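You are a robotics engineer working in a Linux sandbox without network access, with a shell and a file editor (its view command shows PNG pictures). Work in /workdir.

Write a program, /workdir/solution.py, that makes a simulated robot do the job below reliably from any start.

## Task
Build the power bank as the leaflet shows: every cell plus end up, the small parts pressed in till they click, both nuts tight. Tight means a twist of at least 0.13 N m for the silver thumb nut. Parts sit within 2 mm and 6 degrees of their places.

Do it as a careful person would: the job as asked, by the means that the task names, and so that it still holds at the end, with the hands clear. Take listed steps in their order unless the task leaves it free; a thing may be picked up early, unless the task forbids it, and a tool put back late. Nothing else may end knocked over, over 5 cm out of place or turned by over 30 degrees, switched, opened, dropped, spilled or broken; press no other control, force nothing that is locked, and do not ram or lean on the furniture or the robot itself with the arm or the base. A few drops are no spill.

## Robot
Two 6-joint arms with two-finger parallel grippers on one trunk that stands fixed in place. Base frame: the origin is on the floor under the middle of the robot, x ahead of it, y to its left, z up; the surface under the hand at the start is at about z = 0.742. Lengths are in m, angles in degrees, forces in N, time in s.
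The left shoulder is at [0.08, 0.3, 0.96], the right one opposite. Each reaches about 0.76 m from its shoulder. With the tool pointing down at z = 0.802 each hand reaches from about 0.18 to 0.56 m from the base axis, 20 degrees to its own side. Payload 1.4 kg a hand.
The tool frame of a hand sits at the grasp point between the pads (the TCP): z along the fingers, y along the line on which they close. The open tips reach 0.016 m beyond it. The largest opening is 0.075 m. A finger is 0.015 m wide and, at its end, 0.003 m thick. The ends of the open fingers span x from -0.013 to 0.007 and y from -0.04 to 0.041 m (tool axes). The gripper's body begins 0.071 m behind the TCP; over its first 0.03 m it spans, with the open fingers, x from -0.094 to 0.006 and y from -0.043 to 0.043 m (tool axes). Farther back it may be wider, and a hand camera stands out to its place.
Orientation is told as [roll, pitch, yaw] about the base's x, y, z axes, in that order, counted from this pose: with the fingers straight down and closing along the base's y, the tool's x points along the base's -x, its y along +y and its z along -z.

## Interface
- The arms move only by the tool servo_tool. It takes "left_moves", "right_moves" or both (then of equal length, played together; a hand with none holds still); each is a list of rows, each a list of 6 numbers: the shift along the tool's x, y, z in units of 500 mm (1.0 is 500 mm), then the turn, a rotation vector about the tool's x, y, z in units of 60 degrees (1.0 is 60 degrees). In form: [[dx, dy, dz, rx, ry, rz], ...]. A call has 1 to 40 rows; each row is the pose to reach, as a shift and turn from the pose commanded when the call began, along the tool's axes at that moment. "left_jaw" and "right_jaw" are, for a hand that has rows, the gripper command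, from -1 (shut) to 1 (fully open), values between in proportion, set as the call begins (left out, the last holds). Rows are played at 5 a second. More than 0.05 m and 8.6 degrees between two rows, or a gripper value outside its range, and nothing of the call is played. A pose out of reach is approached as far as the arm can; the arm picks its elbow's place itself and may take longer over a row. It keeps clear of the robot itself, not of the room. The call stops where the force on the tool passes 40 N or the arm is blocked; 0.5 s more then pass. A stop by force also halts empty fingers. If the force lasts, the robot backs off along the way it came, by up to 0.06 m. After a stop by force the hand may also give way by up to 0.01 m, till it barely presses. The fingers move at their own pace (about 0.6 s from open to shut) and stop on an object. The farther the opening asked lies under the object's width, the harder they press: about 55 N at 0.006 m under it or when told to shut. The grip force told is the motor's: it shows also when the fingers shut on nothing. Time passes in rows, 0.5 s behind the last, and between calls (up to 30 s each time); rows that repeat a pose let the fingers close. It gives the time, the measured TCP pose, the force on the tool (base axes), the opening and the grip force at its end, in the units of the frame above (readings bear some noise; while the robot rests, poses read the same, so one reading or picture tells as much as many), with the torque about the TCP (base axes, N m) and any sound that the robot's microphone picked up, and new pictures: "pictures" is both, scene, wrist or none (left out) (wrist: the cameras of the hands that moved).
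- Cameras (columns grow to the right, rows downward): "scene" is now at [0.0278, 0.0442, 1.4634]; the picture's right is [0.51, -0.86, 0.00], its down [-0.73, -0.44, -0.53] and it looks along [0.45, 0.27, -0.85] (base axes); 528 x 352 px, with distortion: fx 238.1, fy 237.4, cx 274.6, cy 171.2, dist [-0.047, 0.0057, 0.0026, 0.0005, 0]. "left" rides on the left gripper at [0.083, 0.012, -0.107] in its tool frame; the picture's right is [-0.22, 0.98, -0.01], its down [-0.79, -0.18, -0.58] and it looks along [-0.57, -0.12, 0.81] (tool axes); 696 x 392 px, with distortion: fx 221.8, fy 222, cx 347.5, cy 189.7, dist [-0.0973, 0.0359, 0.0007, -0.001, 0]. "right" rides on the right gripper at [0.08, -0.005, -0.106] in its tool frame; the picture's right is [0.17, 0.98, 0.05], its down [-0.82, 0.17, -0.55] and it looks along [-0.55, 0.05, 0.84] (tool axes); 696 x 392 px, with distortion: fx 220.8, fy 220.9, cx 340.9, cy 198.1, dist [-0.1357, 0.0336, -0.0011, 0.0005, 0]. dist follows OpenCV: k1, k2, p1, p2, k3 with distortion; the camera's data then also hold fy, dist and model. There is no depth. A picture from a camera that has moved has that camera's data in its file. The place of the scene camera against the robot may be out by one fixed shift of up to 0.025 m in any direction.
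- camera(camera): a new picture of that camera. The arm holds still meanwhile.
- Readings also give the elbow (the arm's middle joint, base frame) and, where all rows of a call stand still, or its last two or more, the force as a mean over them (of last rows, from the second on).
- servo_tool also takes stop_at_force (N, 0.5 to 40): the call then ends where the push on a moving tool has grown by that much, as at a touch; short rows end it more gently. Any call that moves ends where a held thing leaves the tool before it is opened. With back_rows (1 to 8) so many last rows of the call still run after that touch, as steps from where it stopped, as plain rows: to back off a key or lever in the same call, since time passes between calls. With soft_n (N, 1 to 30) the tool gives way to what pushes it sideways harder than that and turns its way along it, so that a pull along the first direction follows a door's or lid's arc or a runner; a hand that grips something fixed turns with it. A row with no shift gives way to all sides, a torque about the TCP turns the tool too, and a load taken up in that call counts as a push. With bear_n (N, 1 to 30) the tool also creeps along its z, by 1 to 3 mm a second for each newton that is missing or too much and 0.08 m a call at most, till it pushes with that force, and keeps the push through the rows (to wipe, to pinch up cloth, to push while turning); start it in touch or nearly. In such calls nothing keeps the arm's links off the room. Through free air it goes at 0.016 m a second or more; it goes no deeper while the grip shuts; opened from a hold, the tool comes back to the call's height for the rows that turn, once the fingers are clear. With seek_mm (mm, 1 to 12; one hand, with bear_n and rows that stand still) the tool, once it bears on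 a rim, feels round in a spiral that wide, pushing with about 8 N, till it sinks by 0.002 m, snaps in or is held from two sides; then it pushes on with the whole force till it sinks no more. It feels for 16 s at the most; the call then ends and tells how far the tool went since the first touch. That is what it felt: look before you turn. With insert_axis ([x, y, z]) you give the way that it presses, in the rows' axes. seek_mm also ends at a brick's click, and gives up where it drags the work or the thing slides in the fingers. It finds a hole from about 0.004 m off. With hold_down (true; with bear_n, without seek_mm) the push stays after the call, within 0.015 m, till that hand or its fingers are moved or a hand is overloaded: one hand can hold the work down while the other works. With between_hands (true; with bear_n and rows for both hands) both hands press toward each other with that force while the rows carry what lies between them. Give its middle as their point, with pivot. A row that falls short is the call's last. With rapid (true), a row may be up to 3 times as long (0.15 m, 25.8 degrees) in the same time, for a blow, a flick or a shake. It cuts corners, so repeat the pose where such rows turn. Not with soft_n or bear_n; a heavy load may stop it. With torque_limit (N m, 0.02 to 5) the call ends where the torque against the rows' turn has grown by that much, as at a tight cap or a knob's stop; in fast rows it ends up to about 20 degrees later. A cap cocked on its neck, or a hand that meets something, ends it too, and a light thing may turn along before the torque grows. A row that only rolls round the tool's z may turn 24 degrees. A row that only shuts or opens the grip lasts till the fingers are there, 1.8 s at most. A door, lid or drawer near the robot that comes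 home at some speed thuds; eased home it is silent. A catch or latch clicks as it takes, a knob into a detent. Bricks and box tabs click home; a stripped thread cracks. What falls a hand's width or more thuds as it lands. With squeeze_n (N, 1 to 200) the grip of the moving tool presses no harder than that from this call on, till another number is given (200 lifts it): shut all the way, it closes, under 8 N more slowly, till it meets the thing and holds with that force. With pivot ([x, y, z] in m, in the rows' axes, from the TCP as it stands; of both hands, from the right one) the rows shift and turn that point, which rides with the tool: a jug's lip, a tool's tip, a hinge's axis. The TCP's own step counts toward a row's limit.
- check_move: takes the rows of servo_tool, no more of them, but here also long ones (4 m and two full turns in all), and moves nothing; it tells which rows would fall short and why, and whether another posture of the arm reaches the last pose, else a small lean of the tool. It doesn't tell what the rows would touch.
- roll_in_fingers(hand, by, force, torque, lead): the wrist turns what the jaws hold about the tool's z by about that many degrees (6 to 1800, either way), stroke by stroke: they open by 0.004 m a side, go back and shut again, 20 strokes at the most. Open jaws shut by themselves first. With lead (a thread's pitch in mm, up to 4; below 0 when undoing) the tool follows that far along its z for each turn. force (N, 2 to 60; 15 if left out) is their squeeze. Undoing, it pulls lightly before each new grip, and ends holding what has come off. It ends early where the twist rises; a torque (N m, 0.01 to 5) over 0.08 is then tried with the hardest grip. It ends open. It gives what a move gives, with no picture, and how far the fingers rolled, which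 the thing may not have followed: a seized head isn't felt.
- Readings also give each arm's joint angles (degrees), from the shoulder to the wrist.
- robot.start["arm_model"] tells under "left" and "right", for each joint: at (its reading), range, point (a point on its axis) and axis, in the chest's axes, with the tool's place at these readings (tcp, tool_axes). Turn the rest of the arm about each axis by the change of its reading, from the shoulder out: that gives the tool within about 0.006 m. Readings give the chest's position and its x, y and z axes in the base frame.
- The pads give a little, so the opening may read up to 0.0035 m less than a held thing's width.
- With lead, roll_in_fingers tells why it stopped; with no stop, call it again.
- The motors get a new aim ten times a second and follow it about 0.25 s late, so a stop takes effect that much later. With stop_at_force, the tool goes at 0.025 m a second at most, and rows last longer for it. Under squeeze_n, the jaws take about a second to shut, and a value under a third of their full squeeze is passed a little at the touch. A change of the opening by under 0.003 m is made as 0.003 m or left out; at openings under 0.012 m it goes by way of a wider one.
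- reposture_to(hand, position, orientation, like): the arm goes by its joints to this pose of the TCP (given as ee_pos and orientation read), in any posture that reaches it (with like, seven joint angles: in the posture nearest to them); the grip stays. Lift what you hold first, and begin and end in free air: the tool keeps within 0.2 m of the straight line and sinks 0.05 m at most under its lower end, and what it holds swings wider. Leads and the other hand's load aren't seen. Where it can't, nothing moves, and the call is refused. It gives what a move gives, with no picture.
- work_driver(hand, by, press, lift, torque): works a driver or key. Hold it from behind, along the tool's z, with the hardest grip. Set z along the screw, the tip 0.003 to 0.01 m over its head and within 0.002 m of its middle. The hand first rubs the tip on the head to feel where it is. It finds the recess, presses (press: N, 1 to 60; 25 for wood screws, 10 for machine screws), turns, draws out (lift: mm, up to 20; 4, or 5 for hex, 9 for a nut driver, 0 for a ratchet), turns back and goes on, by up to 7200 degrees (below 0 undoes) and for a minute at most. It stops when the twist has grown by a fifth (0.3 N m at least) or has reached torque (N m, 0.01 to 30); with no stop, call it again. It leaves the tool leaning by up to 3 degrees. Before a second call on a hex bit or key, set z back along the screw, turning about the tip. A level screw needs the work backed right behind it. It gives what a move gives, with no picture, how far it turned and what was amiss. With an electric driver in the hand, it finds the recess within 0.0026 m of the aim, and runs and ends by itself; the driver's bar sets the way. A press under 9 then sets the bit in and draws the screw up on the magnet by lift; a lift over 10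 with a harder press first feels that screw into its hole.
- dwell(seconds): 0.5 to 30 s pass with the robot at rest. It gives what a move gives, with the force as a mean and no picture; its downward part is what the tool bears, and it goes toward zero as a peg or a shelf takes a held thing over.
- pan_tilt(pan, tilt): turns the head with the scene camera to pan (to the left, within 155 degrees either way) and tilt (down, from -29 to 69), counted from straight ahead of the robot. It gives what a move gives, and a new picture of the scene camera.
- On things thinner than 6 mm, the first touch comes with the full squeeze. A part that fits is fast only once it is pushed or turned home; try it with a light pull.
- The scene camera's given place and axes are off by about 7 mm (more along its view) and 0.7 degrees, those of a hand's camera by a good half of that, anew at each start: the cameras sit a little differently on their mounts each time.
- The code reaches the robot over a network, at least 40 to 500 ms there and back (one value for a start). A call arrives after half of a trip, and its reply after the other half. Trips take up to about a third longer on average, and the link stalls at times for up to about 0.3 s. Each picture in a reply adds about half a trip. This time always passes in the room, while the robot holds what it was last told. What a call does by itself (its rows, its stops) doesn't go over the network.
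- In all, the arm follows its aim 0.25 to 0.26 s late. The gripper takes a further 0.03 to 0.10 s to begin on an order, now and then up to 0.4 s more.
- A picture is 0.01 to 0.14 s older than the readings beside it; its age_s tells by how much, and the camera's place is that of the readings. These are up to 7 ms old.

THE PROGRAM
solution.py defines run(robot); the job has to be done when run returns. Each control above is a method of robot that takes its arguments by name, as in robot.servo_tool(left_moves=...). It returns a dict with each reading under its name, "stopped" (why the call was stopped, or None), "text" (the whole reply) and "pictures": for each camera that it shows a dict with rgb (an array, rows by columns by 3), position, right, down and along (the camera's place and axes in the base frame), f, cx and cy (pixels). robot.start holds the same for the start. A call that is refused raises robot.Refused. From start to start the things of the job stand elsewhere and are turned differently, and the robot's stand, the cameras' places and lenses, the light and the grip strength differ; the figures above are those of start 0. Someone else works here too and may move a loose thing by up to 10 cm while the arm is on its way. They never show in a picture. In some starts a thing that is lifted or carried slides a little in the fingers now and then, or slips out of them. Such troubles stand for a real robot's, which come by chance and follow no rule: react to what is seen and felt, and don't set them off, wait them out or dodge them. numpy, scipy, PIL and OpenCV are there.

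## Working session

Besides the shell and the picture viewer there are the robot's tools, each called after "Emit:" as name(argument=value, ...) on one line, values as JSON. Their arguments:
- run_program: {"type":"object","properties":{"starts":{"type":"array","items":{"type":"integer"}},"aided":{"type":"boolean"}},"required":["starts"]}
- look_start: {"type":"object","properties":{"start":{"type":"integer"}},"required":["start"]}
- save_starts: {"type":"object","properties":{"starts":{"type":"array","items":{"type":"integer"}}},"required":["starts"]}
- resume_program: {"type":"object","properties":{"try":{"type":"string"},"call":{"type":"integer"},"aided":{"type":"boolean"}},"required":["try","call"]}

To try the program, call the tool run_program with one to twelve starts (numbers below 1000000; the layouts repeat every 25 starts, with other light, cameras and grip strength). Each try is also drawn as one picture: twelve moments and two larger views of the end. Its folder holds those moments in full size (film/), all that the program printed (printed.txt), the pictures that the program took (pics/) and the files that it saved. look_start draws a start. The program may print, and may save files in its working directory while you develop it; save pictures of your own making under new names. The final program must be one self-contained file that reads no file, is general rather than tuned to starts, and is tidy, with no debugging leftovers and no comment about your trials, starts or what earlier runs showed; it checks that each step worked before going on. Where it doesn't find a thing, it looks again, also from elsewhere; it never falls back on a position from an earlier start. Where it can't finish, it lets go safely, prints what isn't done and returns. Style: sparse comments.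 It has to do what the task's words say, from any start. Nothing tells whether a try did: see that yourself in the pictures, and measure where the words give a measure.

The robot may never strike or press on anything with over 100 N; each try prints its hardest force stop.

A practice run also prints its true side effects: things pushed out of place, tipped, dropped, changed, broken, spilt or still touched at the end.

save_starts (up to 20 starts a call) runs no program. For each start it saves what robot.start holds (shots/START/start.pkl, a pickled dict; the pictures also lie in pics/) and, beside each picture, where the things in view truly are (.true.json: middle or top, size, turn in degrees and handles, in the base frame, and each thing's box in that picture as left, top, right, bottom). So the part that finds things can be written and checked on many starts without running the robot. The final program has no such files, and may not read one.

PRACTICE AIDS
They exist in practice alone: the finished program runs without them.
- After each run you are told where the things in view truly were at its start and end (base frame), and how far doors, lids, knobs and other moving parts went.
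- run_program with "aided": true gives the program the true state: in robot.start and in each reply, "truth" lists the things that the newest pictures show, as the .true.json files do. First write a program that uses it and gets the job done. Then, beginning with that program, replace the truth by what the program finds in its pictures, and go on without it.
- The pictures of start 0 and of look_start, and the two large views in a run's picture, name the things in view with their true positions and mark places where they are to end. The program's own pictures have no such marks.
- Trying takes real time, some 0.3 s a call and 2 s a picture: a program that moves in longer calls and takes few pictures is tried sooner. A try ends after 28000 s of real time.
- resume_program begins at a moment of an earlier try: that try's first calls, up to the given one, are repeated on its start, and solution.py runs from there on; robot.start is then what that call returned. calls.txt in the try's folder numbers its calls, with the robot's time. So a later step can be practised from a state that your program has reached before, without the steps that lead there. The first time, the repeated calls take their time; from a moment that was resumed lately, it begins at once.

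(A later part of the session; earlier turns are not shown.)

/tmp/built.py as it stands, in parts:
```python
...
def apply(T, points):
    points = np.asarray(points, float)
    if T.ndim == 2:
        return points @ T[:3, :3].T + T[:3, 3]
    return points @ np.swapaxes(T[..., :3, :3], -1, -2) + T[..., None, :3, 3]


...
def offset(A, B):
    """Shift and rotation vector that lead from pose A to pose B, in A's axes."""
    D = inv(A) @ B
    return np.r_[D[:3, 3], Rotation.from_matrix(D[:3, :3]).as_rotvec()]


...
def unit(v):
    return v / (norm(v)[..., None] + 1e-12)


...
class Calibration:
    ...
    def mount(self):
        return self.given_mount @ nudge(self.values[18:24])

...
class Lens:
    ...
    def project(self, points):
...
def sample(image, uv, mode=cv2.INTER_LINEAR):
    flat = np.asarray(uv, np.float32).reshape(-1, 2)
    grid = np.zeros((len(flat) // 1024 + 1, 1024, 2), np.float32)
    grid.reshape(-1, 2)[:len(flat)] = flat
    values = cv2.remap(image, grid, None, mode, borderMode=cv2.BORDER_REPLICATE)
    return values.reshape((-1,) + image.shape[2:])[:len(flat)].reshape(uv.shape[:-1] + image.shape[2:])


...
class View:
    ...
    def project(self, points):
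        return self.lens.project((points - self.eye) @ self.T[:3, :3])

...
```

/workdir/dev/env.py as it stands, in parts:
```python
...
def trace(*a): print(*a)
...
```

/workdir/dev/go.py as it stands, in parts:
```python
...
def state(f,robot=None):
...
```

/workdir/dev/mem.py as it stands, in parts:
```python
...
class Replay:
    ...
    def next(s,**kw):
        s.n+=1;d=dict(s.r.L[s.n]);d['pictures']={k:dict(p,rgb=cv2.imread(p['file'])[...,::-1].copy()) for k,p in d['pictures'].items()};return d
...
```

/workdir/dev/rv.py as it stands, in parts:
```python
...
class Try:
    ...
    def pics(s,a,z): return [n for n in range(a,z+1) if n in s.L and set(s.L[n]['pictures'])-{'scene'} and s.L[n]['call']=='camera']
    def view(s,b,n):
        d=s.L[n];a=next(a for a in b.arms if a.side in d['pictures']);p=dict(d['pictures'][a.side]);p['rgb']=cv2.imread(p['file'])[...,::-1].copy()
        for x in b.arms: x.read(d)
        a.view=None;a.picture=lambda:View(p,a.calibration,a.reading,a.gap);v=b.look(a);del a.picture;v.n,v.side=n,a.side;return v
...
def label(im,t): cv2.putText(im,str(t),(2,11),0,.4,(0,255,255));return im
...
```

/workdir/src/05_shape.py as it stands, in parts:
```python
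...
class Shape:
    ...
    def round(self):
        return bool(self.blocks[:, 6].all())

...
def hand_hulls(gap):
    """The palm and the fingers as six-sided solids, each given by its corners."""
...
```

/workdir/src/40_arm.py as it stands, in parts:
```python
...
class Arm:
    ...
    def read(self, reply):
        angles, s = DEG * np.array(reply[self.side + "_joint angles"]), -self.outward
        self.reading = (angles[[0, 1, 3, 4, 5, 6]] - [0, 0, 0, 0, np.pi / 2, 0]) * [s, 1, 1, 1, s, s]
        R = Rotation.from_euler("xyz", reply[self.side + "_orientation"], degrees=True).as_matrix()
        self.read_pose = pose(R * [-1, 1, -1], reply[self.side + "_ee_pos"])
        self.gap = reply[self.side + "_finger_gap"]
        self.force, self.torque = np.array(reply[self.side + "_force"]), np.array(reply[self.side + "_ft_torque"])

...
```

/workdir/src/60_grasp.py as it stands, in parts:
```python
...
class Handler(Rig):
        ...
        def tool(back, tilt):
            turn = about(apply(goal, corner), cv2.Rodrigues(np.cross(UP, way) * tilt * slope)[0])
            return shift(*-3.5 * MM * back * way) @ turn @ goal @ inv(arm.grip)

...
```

```bash
cd /workdir && dev/r <<'E'
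import re
ims=[]
for run in '049.200 049.205 049.209 049.212 049.218 049.221 049.224 049.216'.split():
    t=Try(run);acc=[]
    for l in open(t.dir+'/trace.txt'):
        if ' gauge' in l and 'None' not in l and len(acc)<7:
            n=int(l.split()[0])
            if n<350: continue
            P=t.pics(n-12,n);d=t.L[n]
            b=t.state(n);arm=next((a for a in b.arms if a.held),None)
            if not arm: continue
            for a in b.arms: a.read(d)
            e=apply(inv(arm.tool),(arm.partner.tool@arm.partner.calibration.mount)[:3,3])
            if abs(unit(e)[1])<.6 or arm.side!='right': continue
            own=[p for p in P if arm.side in t.L[p]['pictures']]
            if not own or arm.side in d['pictures']: continue
            t.view(b,own[-1]);T=arm.tool;v=t.view(b,n)
            gx,gz=np.meshgrid(np.arange(-25,15,.125),np.arange(-8,24,.125));y=np.sign(e[1])*(arm.gap/2+2*MM)
            uv=v.project(apply(T,np.stack([gx*MM,y+0*gx,gz*MM],-1)))
            a=sample(v.rgb,uv,cv2.INTER_CUBIC).astype('f');acc.append(a/np.median(a[:40,120:200])*60)
    if acc:
        im=(255*np.clip(np.mean(acc,0)/200,0,1)**.7).astype('u1')[...,::-1].copy()
        cv2.polylines(im,[np.int32([[(x+25)*8,(z+8)*8] for x,z in [(-27.6,-8),(-20,0),(-6.5,14.2),(6.5,14.2),(6.5,-8)]])],False,(0,255,0))
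        ims.append(label(im,f'{run} {len(acc)}'))
out(ims,1300)
E
```

```text
(no output)
```

View /workdir/v/a.png

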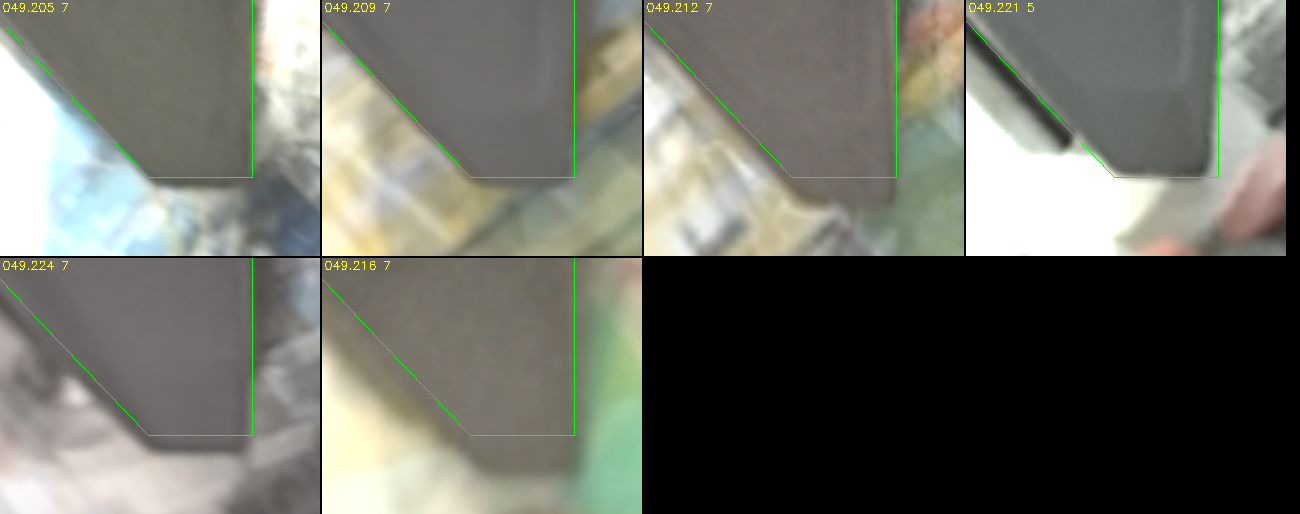

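```bash
cd /workdir && cat src/02_calib.py src/10_view.py
```

```text
class Calibration:
    """Where a hand and its camera truly are for given joint readings."""

    PLAY = DEG * np.array([0.12, 0.05, 0.05, 0.08, 0.1, 0.1])
    FLOOR = np.diag(np.repeat([0.3 * MM, 0.04 * DEG], 3) ** 2)

    def __init__(self, base, mount):
        self.base, self.given_mount = base, mount
        # Per joint: offset, sag per newton metre, backlash. Then the camera's place on its bracket, and the drifts.
        self.prior = DEG * np.r_[np.zeros(6), 0, 0.05, 0.05, 0.2, 0.3, 0.3, np.zeros(3), 0.1, 0.08, 0.05, np.zeros(15)]
        self.spread = np.r_[DEG * np.r_[np.full(6, 3.0), np.repeat([0.03, 0.2], 3), np.repeat([0.01, 0.1], 3)],
                            np.repeat([3.5 * MM, 0.25 * DEG, 5 * MM, 4 * MM, 5 * MM], 3)]
        self.values, self.cov = self.prior.copy(), np.diag(self.spread ** 2)
        self.last_lesson, self.white, self.stand = np.zeros(6), np.full(3, 150.0), np.eye(4)

    @property
    def mount(self):
        return self.given_mount @ nudge(self.values[18:24])

    def causes(self, q):
        load = gravity_torque(self.base, q + self.values[:6])
        return np.c_[np.eye(6), np.diag(load), np.diag(np.tanh(load / [1, 1, 1, 0.05, 0.05, 0.02]))]

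    def error(self, q):
        return self.causes(q) @ self.values[:18]

    @staticmethod
    def stretch(q):
        slight, strong = (np.maximum(bend - q[..., 2], 0) / (bend - 15 * DEG) for bend in (70 * DEG, 45 * DEG))
        return np.stack([slight, strong, slight * (abs(q[..., 0]) - 0.4)], -1)

    def drift(self, q):
        """How far the hand strays as the elbow straightens."""
        return self.stretch(q) @ self.values[24:].reshape(3, 3)

    def camera(self, q):
        """The camera's pose, its derivative by the values, and its scatter."""
        true = q + self.error(q)
        T = forward(self.base, true) @ self.mount
        J = np.kron(np.eye(2), T[:3, :3].T) @ jacobian(self.base, true, T[:3, 3])
        G = np.c_[J @ self.causes(q), np.eye(6), np.kron(self.stretch(q), np.eye(6, 3) @ T[:3, :3].T)]
        return shift(*self.drift(q)) @ self.stand @ T, G, (J * self.PLAY ** 2) @ J.T + self.FLOOR


# ---------------------------------------------------------------- pictures

class Lens:
    def __init__(self, picture):
        self.f = np.array([picture["f"], picture.get("fy", picture["f"])])
        self.centre = np.array([picture["cx"], picture["cy"]])
        self.dist = [float(k) for k in picture.get("dist", np.zeros(5))]
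        self.size = np.array(picture["rgb"].shape[1::-1])
        self.radii = np.linspace(1e-6, 4, 2000)
        self.bent = np.maximum.accumulate(self.radii * self.radial(self.radii ** 2))

    def limit(self):
        return min(self.radii[self.bent.argmax()], 3) ** 2

    def radial(self, rr):
        k1, k2, _, _, k3 = self.dist
        return 1 + rr * (k1 + rr * (k2 + rr * k3))

    def project(self, points):
        depth = np.maximum(points[..., 2], 1e-4)
        x, y = points[..., 0] / depth, points[..., 1] / depth
        rr = np.minimum(x * x + y * y, self.limit)
        gain, (p1, p2) = self.radial(rr), self.dist[2:4]
        gain = gain + np.clip(2 * (p1 * y + p2 * x), -0.1, 0.1)
        uv = np.stack([x * gain + p2 * rr, y * gain + p1 * rr], -1) * self.f + self.centre
        return np.clip(uv, -9000, 9000)

    def rays(self, uv):
        aim = (uv - self.centre) / self.f
        for _ in range(4):
            r = norm(aim)[..., None] + 1e-9
            rays = np.concatenate([aim * np.interp(r, self.bent, self.radii) / r, np.ones_like(r)], -1)
            aim = aim + (uv - self.project(rays)) / self.f
        return rays


def camera_pose(picture):
    R = np.array([picture["right"], picture["down"], picture["along"]], float).T
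    return pose(Rotation.from_matrix(R).as_matrix(), picture["position"])


def sample(image, uv, mode=cv2.INTER_LINEAR):
    flat = np.asarray(uv, np.float32).reshape(-1, 2)
    grid = np.zeros((len(flat) // 1024 + 1, 1024, 2), np.float32)
    grid.reshape(-1, 2)[:len(flat)] = flat
    values = cv2.remap(image, grid, None, mode, borderMode=cv2.BORDER_REPLICATE)
    return values.reshape((-1,) + image.shape[2:])[:len(flat)].reshape(uv.shape[:-1] + image.shape[2:])


# Ranges of hue, saturation and lightness, with the table as the measure of grey.
COLOURS = {"pink": (-25, 28, 0.22, 0.85, 0.3, 2), "green": (145, 197, 0.2, 0.8, 0.25, 2),
           "teal": (195, 235, 0.3, 2, 0.05, 0.7), "mat": (200, 250, 0.3, 2, 0.5, 2), "blue": (205, 265, 0.3, 2, 0.15, 1),
           "yellow": (68, 100, 0.5, 4, 0.5, 3), "red": (10, 50, 0.62, 4, 0.25, 3), "wood": (40, 78, 0.25, 0.9, 0.35, 1.4),
           "black": (-90, 270, 0, 0.35, 0, 0.6), "dim": (-90, 270, 0, 0.35, 0, 1), "white": (-90, 270, 0, 0.25, 0.45, 9),
           "table": (-90, 270, 0, 0.18, 0.55, 1.6)}


class View:
    def __init__(self, picture, calibration=None, q=None, gap=0.0):
        self.rgb = np.ascontiguousarray(picture["rgb"], np.uint8)
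        self.lens, self.calibration, self.q, self.gap = Lens(picture), calibration, q, gap
        self.T = calibration.camera(q)[0] if calibration else camera_pose(picture)
        self.hands = np.zeros((0, len(FACES), 4))
        self.mask_hand(9)

    @property
    def eye(self):
        return self.T[:3, 3]

    @property
    def tool(self):
        return self.T @ inv(self.calibration.mount)

    def mask_hand(self, margin=0):
        """Keeps for each pixel its distance from the own hand and from the picture's border."""
        free = np.zeros(self.rgb.shape[:2], np.uint8)
        free[1:-1, 1:-1] = 1
        for hull in hand_hulls(self.gap) if self.calibration else []:
            dense = (hull[:, None, None] + hull[:, None] + hull).reshape(-1, 3) / 3
            outline = cv2.convexHull(self.project(apply(self.tool, dense)).round().astype(np.int32))
            cv2.fillConvexPoly(free, outline, 0)
            cv2.polylines(free, [outline], True, 0, 2 * margin + 1)
        self.free = np.minimum(cv2.distanceTransform(free, cv2.DIST_L2, 3), 255).astype(np.uint8)

    def project(self, points):
        return self.lens.project((points - self.eye) @ self.T[:3, :3])

    def rays(self, uv):
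        return self.lens.rays(np.asarray(uv, float)) @ self.T[:3, :3].T

    def on_level(self, uv, z):
        rays = self.rays(uv)
        return self.eye + rays * ((z - self.eye[2]) / np.minimum(rays[..., 2], -1e-3))[..., None]

    def room(self, uv):
        return sample(self.free, uv, cv2.INTER_NEAREST)

    def grey(self, blur=0.6):
        return cv2.GaussianBlur(cv2.cvtColor(self.rgb, cv2.COLOR_RGB2GRAY).astype(np.float32), (0, 0), blur)

    def slopes(self, points, steps):
        """How far the pixels of the points move for each of the given small steps."""
        points = points[..., None, :]
        return self.project(points + steps / 2) - self.project(points - steps / 2)

    @property
    @functools.lru_cache(8)
    def tone(self):
        return cv2.GaussianBlur(self.rgb / self.calibration.white.astype("f"), (0, 0), 0.5)

    def colours(self):
        red, green, blue = np.log(self.tone + 0.06).transpose(2, 0, 1)
        saturation, hue = cv2.cartToPolar(red - green, (red + green) / 2 - blue, angleInDegrees=True)
        values = np.dstack([(hue + 90) % 360 - 90, saturation, self.tone.max(2)])
        masks = {name: cv2.inRange(values, np.float32(span[::2]), np.float32(span[1::2])) > 0
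                 for name, span in COLOURS.items()}
        masks["white"] &= cv2.morphologyEx(green, cv2.MORPH_TOPHAT, np.ones((45, 45))) > np.where(green > -0.2, 0.12, 0.45)
        masks["dim"] &= cv2.morphologyEx(green, cv2.MORPH_BLACKHAT, np.ones((15, 15))) > 0.25
        return sum(mask.astype(np.uint16) << k for k, mask in enumerate(masks.values()))

    def shows(self, colour, uv):
        return sample(self.colours, uv, cv2.INTER_NEAREST) >> list(COLOURS).index(colour) & 1

    def edge_field(self, blur):
        """Nearness to edges, as vectors of twice their angle."""
        return self.blurred_edges(2 ** int(np.clip(np.round(np.log2(blur + 0.1)), 0, 3)))

    @functools.lru_cache(20)
    def blurred_edges(self, blur):
        if blur > 1:
            return cv2.GaussianBlur(self.blurred_edges(1), (0, 0), (blur ** 2 - 1) ** 0.5) * blur ** 0.85
        dx, dy = (cv2.Scharr(self.tone, cv2.CV_32F, a, 1 - a, scale=1 / 32) for a in (1, 0))
        field = np.dstack([cv2.transform(a, np.ones((1, 3))) for a in (dx * dx - dy * dy, 2 * dx * dy)])
        power, angle = cv2.cartToPolar(field[..., 0], field[..., 1])
        contrast = np.sqrt(power) / (cv2.transform(self.tone, np.ones((1, 3)) / 3) + 0.25)
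        ridge = cv2.Canny(*(a.astype(np.int16) for a in cv2.polarToCart(5000 * np.sqrt(power), angle / 2)), 1, 1, L2gradient=True)
        plain = np.clip((contrast - 0.01 - 1.5 * np.median(contrast[::4, ::4])) / 0.06, 0, 1)
        field *= ((ridge > 0) * (self.free > 1) * plain / (power + 1e-9))[..., None]
        return cv2.GaussianBlur(field, (0, 0), 1) * 2.5


def balance_white(views, level):
    grid = np.array(list(itertools.product(np.arange(0.3, 0.65, 0.01), np.arange(-0.4, 0.55, 0.01), [level])))
    for calibration in {view.calibration for view in views}:
        pixels = [(view, view.project(grid)) for view in views if view.calibration is calibration]
        colours = np.concatenate([sample(view.rgb, uv[view.room(uv) > 0]) for view, uv in pixels]) + 1.0
        grey = norm(unit(colours) - np.median(unit(colours), axis=0)) < 0.04
        calibration.white = np.median(colours[grey], axis=0)
```

```bash
cd /workdir && cat src/20_map.py
```

```text
# ---------------------------------------------------------------- landmarks

PATCH = np.array([(u, v) for v in range(-5, 6) for u in range(-5, 6) if u * u + v * v <= 29], np.float32)


def standardise(values):
    values = values - values.mean(-1, keepdims=True)
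    return values / (np.sqrt(np.einsum("...k,...k", values, values))[..., None] + 1e-3)


def reprojection(T, points, rays):
    """Angular errors of sightings, and their derivatives by the camera's twist."""
    local = ((points - T[..., :3, 3])[:, None] @ T[..., :3, :3])[:, 0]
    local[:, 2] = np.maximum(local[:, 2], 0.02)
    flat = local[:, :2] / local[:, 2:]
    J = np.concatenate([np.tile(np.eye(2), (len(flat), 1, 1)), -flat[..., None]], 2) / local[:, 2:, None]
    return flat - rays[:, :2], np.concatenate([-J, J @ skew(local)], 2)


def block_rows(blocks, columns, count):
    return sparse.bsr_matrix((blocks, columns, np.arange(len(blocks) + 1)),
                             shape=(len(blocks) * blocks.shape[1], count * blocks.shape[2]))


def adjust(views, points, sightings, tolerances):
    """Bundle adjustment of the views, the points and the calibration of both arms."""
    seen_in, seen, rays = sightings
    calibrations = list(dict.fromkeys(view.calibration for view in views))
    count, f = 6 * len(views), np.array([view.lens.f[0] for view in views])[seen_in]
    more = sum(len(c.values) for c in calibrations)
    slots = dict(zip(calibrations, np.split(count + np.arange(more), len(calibrations))))
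    for tolerance in tolerances:
        T = np.array([view.T for view in views])[seen_in]
        error, J = reprojection(T, points[seen], rays)
        pixels = norm(error) * f
        weight = (f / max(0.4, tolerance) / np.hypot(1, pixels / tolerance))[:, None]
        by_point = -J[..., :3] @ np.swapaxes(T[:, :3, :3], 1, 2) * weight[..., None]
        A, B = block_rows(J * weight[..., None], seen_in, len(views)), block_rows(by_point, seen, len(points))
        firmness = np.tile(1e3 * np.eye(3), (len(points), 1, 1))
        np.add.at(firmness, seen, np.swapaxes(by_point, 1, 2) @ by_point)
        scatter = np.linalg.inv(firmness)
        V, W, r = block_rows(scatter, np.arange(len(points)), len(points)), A.T @ B, (error * weight).ravel()
        H = np.pad((A.T @ A - W @ V @ W.T).toarray(), (0, more))
        g = np.pad(A.T @ r - W @ (V @ (B.T @ r)), (0, more))
        for k, view in enumerate(views):
            expected, G, cov = view.calibration.camera(view.q)
            at, D = np.r_[6 * k + np.arange(6), slots[view.calibration]], np.c_[np.eye(6), -G]
            H[np.ix_(at, at)] += D.T @ np.linalg.solve(cov, D)
            g[at] += D.T @ np.linalg.solve(cov, offset(expected, view.T))
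        for c, at in slots.items():
            H[at, at] += c.spread ** -2
            g[at] += (c.values - c.prior) / c.spread ** 2
        cov = np.linalg.inv(H)
        step = -cov @ g
        points = points - (V @ (B.T @ r + W.T @ step[:count])).reshape(-1, 3)
        for view, twist in zip(views, step[:count].reshape(-1, 6)):
            view.T = view.T @ nudge(twist)
        for c, at in slots.items():
            c.values, c.cov = c.values + step[at], cov[np.ix_(at, at)]
    return points, scatter, pixels


def table_features(view, level):
    """SIFT features of the view as it would look from straight above."""
    height, pitch = view.eye[2] - level, 1.4 * MM
    span = np.arange(-1.9 * height, 1.9 * height, pitch)
    grid = np.stack(np.broadcast_arrays(span, span[:, None], -height), -1) + view.eye
    uv = view.project(grid)
    usable = ((view.room(uv) > 4) & (norm(grid - view.eye) < 2.15 * height)).astype(np.uint8)
    x, y, w, h = cv2.boundingRect(usable)
    crop = np.s_[y:y + h, x:x + w]
    flat = sample(cv2.cvtColor(view.rgb, cv2.COLOR_RGB2GRAY), uv[crop], cv2.INTER_CUBIC)
    flat = cv2.convertScaleAbs(flat, alpha=140 / max(np.median(flat[usable[crop] > 0]), 20))
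    finder = cv2.SIFT_create(600, contrastThreshold=0.02, enable_precise_upscale=True)
    keys, codes = finder.detectAndCompute(flat, usable[crop])
    if len(keys) < 10:
        return None
    points = grid[y, x] + pitch * np.array([(*key.pt, 0) for key in keys])
    return points, unit(codes), np.array([key.angle for key in keys]) * DEG, view.lens.rays(view.project(points))


def rough_alignment(views):
    """Calibrates the arms from features on the table, and returns the table's height."""
    features = [table_features(view, TABLE_GUESS) for view in views]
    seen_in, rays, points = [], [], []
    for (i, a), (j, b) in itertools.combinations([item for item in enumerate(features) if item[1]], 2):
        cost = 2 - 2 * a[1] @ b[1].T
        cost[(norm(a[0][:, None] - b[0]) > 0.14) | (abs(wrap(a[2][:, None] - b[2])) > 30 * DEG)] = 2
        best, ranked = cost.argmin(1), np.partition(cost, 1, axis=1)
        mine = np.flatnonzero((cost.argmin(0)[best] == np.arange(len(best)))
                              & (ranked[:, 0] < np.minimum(0.55 * ranked[:, 1], 0.15)))
        if len(mine) < 8:
            continue
        agree = cv2.estimateAffine2D(a[0][mine, :2] / MM, b[0][best[mine], :2] / MM, ransacReprojThreshold=8)[1]
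        for k in mine[agree.ravel() > 0] if agree.sum() >= 8 else []:
            seen_in += [i, j]
            rays += [a[3][k], b[3][best[k]]]
            points.append((a[0][k] + b[0][best[k]]) / 2)
    if len(points) < 100:
        raise Trouble("the hand cameras see too little of the table")
    sightings = np.array(seen_in), np.arange(len(rays)) // 2, np.array(rays)
    points, _, pixels = adjust(views, np.array(points), sightings, (30, 15, 8, 4, 2, 1, 1, 0.5, 0.5, 0.5))
    heights = points[pixels[::2] < 0.7, 2]
    return np.percentile(heights[abs(heights - TABLE_GUESS) < 0.035], 25)


class Landmarks:
    """Small flat patches of the room, by which each new picture is placed."""

    FIELDS = "points", "axes", "patches", "origins", "scatter"

    def __init__(self):
        self.points, self.axes, self.patches = np.zeros((0, 3)), np.zeros((0, 2, 3)), np.zeros((0, 3, len(PATCH)), "f")
        self.origins, self.scatter = np.zeros((0, 3)), np.zeros((0, 3, 3))

    def keep(self, chosen):
        for name in self.FIELDS:
            setattr(self, name, getattr(self, name)[chosen])

    def extend(self, view, others, normal, depths):
        """Adds the corners of the view that other views show on one of the planes normal . x = depth."""
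        grey, free = view.grey(), (view.free > 7).astype(np.uint8)
        for u, v in view.project(self.points[self.comparable(view, 1.5, 35 * DEG)[0]]).astype(int):
            cv2.circle(free, (int(u), int(v)), 6, 0, -1)
        strength = cv2.cornerMinEigenVal(grey / np.median(grey), 5) * free
        v, u = np.nonzero((strength == cv2.dilate(strength, np.ones((7, 7)))) & (strength > 3e-4))
        uv = np.c_[u, v][np.argsort(-strength[v, u])[:250]].astype(np.float32)
        rays = view.rays(uv[:, None] + [[0, 0], [1, 0], [0, 1]])
        steep = unit(rays[:, 0]) @ normal < -0.3
        uv, rays = uv[steep], rays[steep]
        spots = view.eye + (rays / (rays @ normal)[..., None])[:, None] * (depths - view.eye @ normal)[:, None, None]
        points, axes = spots[:, :, 0], spots[:, :, 1:] - spots[:, :, :1]
        around = uv[:, None] + PATCH
        patch, votes = standardise(sample(grey, around)), np.zeros(points.shape[:2])
        for other in others:
            at = other.project(points)
            k = (other.room(at) > 6) & (norm(unit(points - view.eye) - unit(points - other.eye)) > 0.08)
            grid = at[k][:, None].astype("f") + PATCH @ other.slopes(points[k], axes[k]).astype("f")
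            likeness = np.einsum("nk,nk->n", standardise(sample(other.grey(), grid)), patch[np.nonzero(k)[0]])
            votes[k] += np.maximum(likeness - 0.75, 0)
        best = np.arange(len(uv)), votes.argmax(1)
        points, axes = points[best], axes[best]
        good = (votes[best] > 0.33) & (norm(points - view.eye) < 0.65)
        gradients = [standardise(sample(grey, around + d)) - standardise(sample(grey, around - d)) for d in np.eye(2) / 2]
        new = (points, axes, np.stack([patch] + gradients, 1), np.tile(view.eye, (len(uv), 1)),
               np.tile(np.eye(3) * MM ** 2, (len(uv), 1, 1)))
        for name, values in zip(self.FIELDS, new):
            setattr(self, name, np.concatenate([getattr(self, name), values[good]]))

    def comparable(self, view, zoom, angle):
        uv, warp = view.project(self.points), view.slopes(self.points, self.axes)
        stretch = np.linalg.svd(warp, compute_uv=False)
        turn = norm(unit(self.origins - self.points) - unit(view.eye - self.points))
        k = np.flatnonzero((view.room(uv) > 2 + 5 * stretch[:, 0]) & (stretch[:, 0] < zoom) & (stretch[:, 1] > 0.5)
                           & (turn < angle))
        return k, uv[k], warp[k], stretch[k].mean(1)

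    def match(self, view, reach=0):
        """The landmarks that the view shows, with their pixels and the uncertainty of these."""
        k, start, warp, zoom = self.comparable(view, 3.5, 65 * DEG)
        blurs = view.grey(), view.grey(1.3), view.grey(2.2)
        stack, level = np.concatenate(blurs), np.digitize(zoom, (1.4, 2.2))[:, None] * [0, len(view.rgb)]
        grid, (patch, gradients) = PATCH @ warp.astype("f"), np.split(self.patches[k], [1], axis=1)

        def seen(at):
            return standardise(sample(stack, (at + level).astype("f")[:, None] + grid))

        shifts = 2.0 * np.array(list(itertools.product(range(-reach, reach + 1), repeat=2)))
        uv = start + shifts[np.argmax([(seen(start + d) * patch[:, 0]).sum(1) for d in shifts], axis=0)]
        softness = np.linalg.inv(gradients @ np.swapaxes(gradients, 1, 2) + 1e-4 * np.eye(2))
        for _ in range(7):
            step = (patch - seen(uv)[:, None]) @ np.swapaxes(gradients, 1, 2) @ softness
            uv = uv + (np.clip(step, -1, 1) @ warp)[:, 0]
        likeness = (seen(uv) * patch[:, 0]).sum(1)
        good = (likeness > 0.92) & (norm(uv - start) < 3 + 2 * reach)
        cov = np.swapaxes(warp, 1, 2) @ softness @ warp * (0.1 * (1.01 - likeness))[:, None, None] + 0.02 * np.eye(2)
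        return k[good], uv[good], cov[good]

    def refine(self, views):
        found = [self.match(view) for view in views]
        seen_in = np.concatenate([np.full(len(k), i) for i, (k, _, _) in enumerate(found)])
        seen = np.concatenate([k for k, _, _ in found])
        rays = np.concatenate([view.lens.rays(uv) for view, (_, uv, _) in zip(views, found)])
        self.points, self.scatter, pixels = adjust(views, self.points, (seen_in, seen, rays), (1, 0.5, 0.3, 0.3))
        close, total = (np.bincount(seen, w, len(self.points)) for w in (pixels < 0.5, None))
        self.keep((close >= 3) & (close >= 0.7 * total))
        trace("refine", len(self.points), len(seen), np.percentile(pixels, [50, 90]), np.bincount(seen_in).min())

    def resect(self, view, expected, prior, first_reach):
        view.T = expected
        for reach, tolerances in ((first_reach, np.geomspace(6 * first_reach, 2, 3 + first_reach // 2)), (0, (2, 1.5, 1.5))):
            k, uv, cov = self.match(view, reach)
            points = self.points[k]
            J = np.swapaxes(view.slopes(points, MM * view.T[:3, :3].T), 1, 2) / MM
            by_point = J @ view.T[:3, :3].T
            whiten = np.linalg.inv(np.linalg.cholesky(cov + by_point @ self.scatter[k] @ np.swapaxes(by_point, 1, 2)))
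            J = whiten @ np.concatenate([-J, J @ skew(apply(inv(view.T), points))], 2)
            for tolerance in tolerances:
                error = (whiten @ (view.project(points) - uv)[..., None])[..., 0]
                weight = 1 / (1 + (norm(error) / tolerance) ** 2)
                A = (J * weight[:, None, None]).reshape(-1, 6)
                pull = A.T @ (error * weight[:, None]).ravel() + prior @ offset(expected, view.T)
                view.cov = np.linalg.inv(A.T @ A + prior)
                view.T = view.T @ nudge(-view.cov @ pull)
        view.support = weight.sum()
        return view.support, view.T, view.cov

    def place(self, view):
        """Sets the view's pose, and lets its arm's calibration learn from it."""
        def surprise():
            return offset(expected, view.T) @ prior @ offset(expected, view.T)

        c = view.calibration
        expected, G, play = c.camera(view.q)
        prior = np.linalg.inv(play + G @ c.cov @ G.T)
        best = self.resect(view, expected, prior, 2)
        if best[0] < 40 or surprise() > 25:
            wide = self.resect(view, expected, prior / 25, 9 if best[0] < 40 else 2)
            best = wide if wide[0] > max(1.07 * best[0] + 0.5, 5) else best
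        view.support, view.T, view.cov = best
        if norm(view.q - c.last_lesson) > 8 * DEG and view.support > 20:
            gain = c.cov @ G.T @ np.linalg.inv(G @ c.cov @ G.T + (play + view.cov) * max(surprise() / 12, 1))
            c.values = c.values + gain @ offset(expected, view.T)
            c.cov, c.last_lesson = c.cov - gain @ G @ c.cov, view.q
```

```bash
cd /workdir && dev/r <<'E'
ims=[]
for run in '049.212 049.221 049.216'.split():
    t=Try(run)
    print(run,[(m,[(a.calibration.mount[:3,3]/MM).round(1).tolist() for a in t.state(m).arms][1]) for m in t.marks[:40:8]],t.state(0).arms[1].calibration.given_mount[:3,3]/MM, np.sqrt(np.diag(t.state(0).arms[1].calibration.cov))[18:24]/np.repeat([MM,DEG],3))
    b=t.state(0);a=b.arms[1]
    P=[n for n in t.pics(0,t.marks[0]) if 'right' in t.L[n]['pictures']]
    for im,gap in (np.median([cv2.imread(t.L[n]['pictures']['right']['file']) for n in P],0),t.L[P[0]]['right_finger_gap']),(cv2.imread(t.L[0]['pictures']['right']['file']),.075):
        im=cv2.resize((255*(im/255)**.5).astype('u1')[:240,130:570],None,fx=1.6,fy=1.6,interpolation=cv2.INTER_CUBIC)
        for h in hand_hulls(gap):
            for u in a.lens.project(apply(inv(a.calibration.mount),h)): cv2.circle(im,tuple(((u-[130,0]+.5)*1.6-.5).round().astype(int).tolist()),1,(0,255,0),-1)
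        ims.append(label(im,run))
out(ims,1420)
E
```

```text
049.212 [(45, [90.3, -9.7, -112.7]), (211, [90.5, -9.5, -111.9]), (499, [90.6, -9.4, -112.1]), (706, [90.4, -9.4, -112.4]), (1096, [90.4, -9.3, -112.5])] [  84.36  -10.33 -109.13] [0.63 0.55 0.45 0.06 0.16 0.2 ]
049.221 [(45, [76.2, -8.1, -107.2]), (197, [76.7, -8.2, -106.3]), (482, [76.6, -8.2, -106.5]), (708, [76.5, -8.2, -106.5]), (849, [76.6, -8.2, -106.4])] [  80.11   -6.27 -108.88] [0.59 0.57 0.52 0.06 0.14 0.21]
049.216 [(45, [80.6, -11.9, -109.3]), (178, [80.8, -11.8, -108.0]), (311, [80.5, -11.8, -108.6]), (445, [80.7, -11.9, -108.7]), (560, [80.6, -12.0, -108.8])] [  78.38  -13.07 -106.14] [0.61 0.59 0.56 0.07 0.14 0.21]
```

View /workdir/v/a.png

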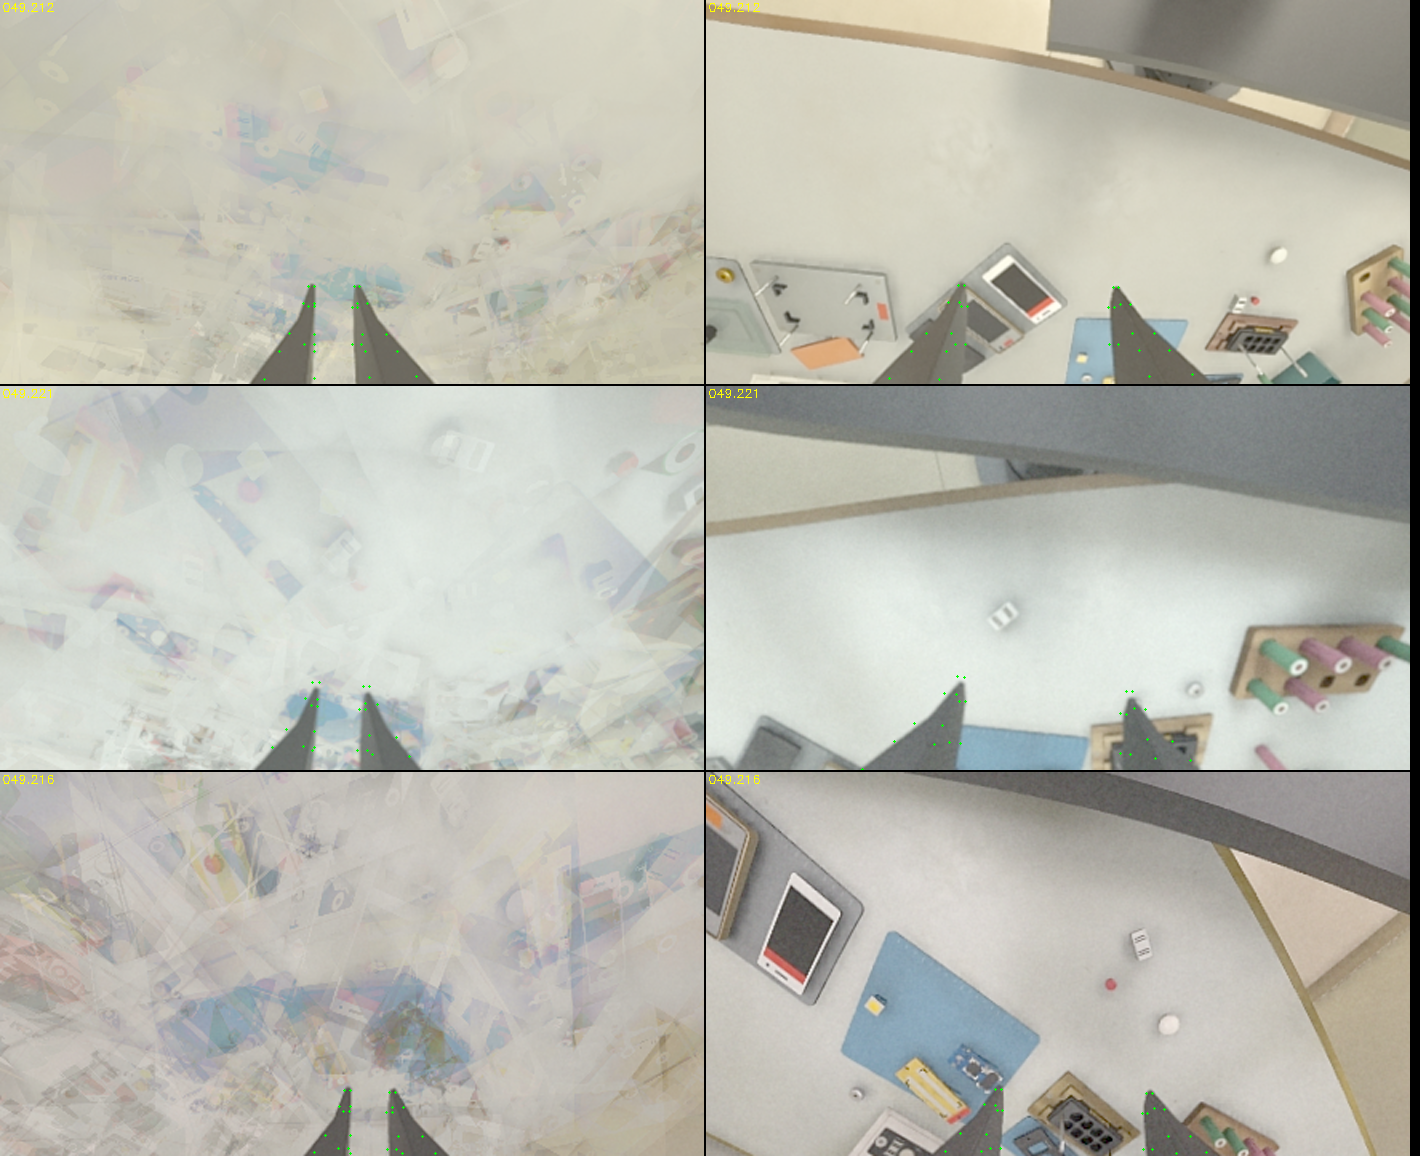

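```bash
cd /workdir && dev/r <<'E'
D=[]
for dd in sorted(glob.glob('runs/04[789]_start*')):
    if not os.path.isdir(dd+'/st'): continue
    try: t=Try(os.path.basename(dd));b=t.state(0)
    except Exception as e: print(dd,e);continue
    if t.marks[0]>100: continue
    for a in b.arms:
        P=[n for n in t.pics(0,t.marks[0]) if a.side in t.L[n]['pictures']][:10]
        S=[cv2.imread(t.L[n]['pictures'][a.side]['file'],0) for n in P]
        if any(s is None for s in S): continue
        D.append(dict(run=t.run,side=a.side,S=np.array(S),gaps=[t.L[n][a.side+'_finger_gap'] for n in P],lens=a.lens,mount=a.calibration.mount,given=a.calibration.given_mount,open=cv2.imread(t.L[0]['pictures'][a.side]['file'],0),gap0=t.L[0][a.side+'_finger_gap']))
pickle.dump(D,open('/tmp/fing.pkl','wb'));print(len(D),[d['gaps'] for d in D[:3]])
print(np.std([offset(d['given'],d['mount'])/np.repeat([MM,DEG],3) for d in D],0),np.mean([(d['mount']-d['given'])[:3,3]/MM for d in D],0),np.std([(d['mount']-d['given'])[:3,3]/MM for d in D],0))
ims=[]
for d in D[-6:]:
    im=np.percentile(d['S'],75,axis=0);im=cv2.resize(cv2.cvtColor((255*(im/255)**.6).astype('u1'),8)[160:,200:500],None,fx=1.55,fy=1.55,interpolation=cv2.INTER_CUBIC)
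    for h in hand_hulls(np.median(d['gaps'])):
        for u in d['lens'].project(apply(inv(d['mount']),h)): cv2.circle(im,tuple(((u-[200,160]+.5)*1.55-.5).round().astype(int).tolist()),1,(0,255,0),-1)
    ims.append(im)
out(ims,1420)
E
```

```text
72 [[0.0202, 0.0202, 0.0202, 0.0202, 0.0202, 0.0202, 0.0202, 0.0202, 0.0202, 0.0202], [0.02, 0.02, 0.02, 0.02, 0.02, 0.02, 0.02, 0.02, 0.02, 0.02], [0.0196, 0.0196, 0.0196, 0.0196, 0.0196, 0.0196, 0.0196, 0.0196, 0.0196, 0.0196]]
[1.95 2.33 5.31 0.24 0.19 0.15] [-0.71  0.12 -0.95] [3.56 1.97 4.57]
```

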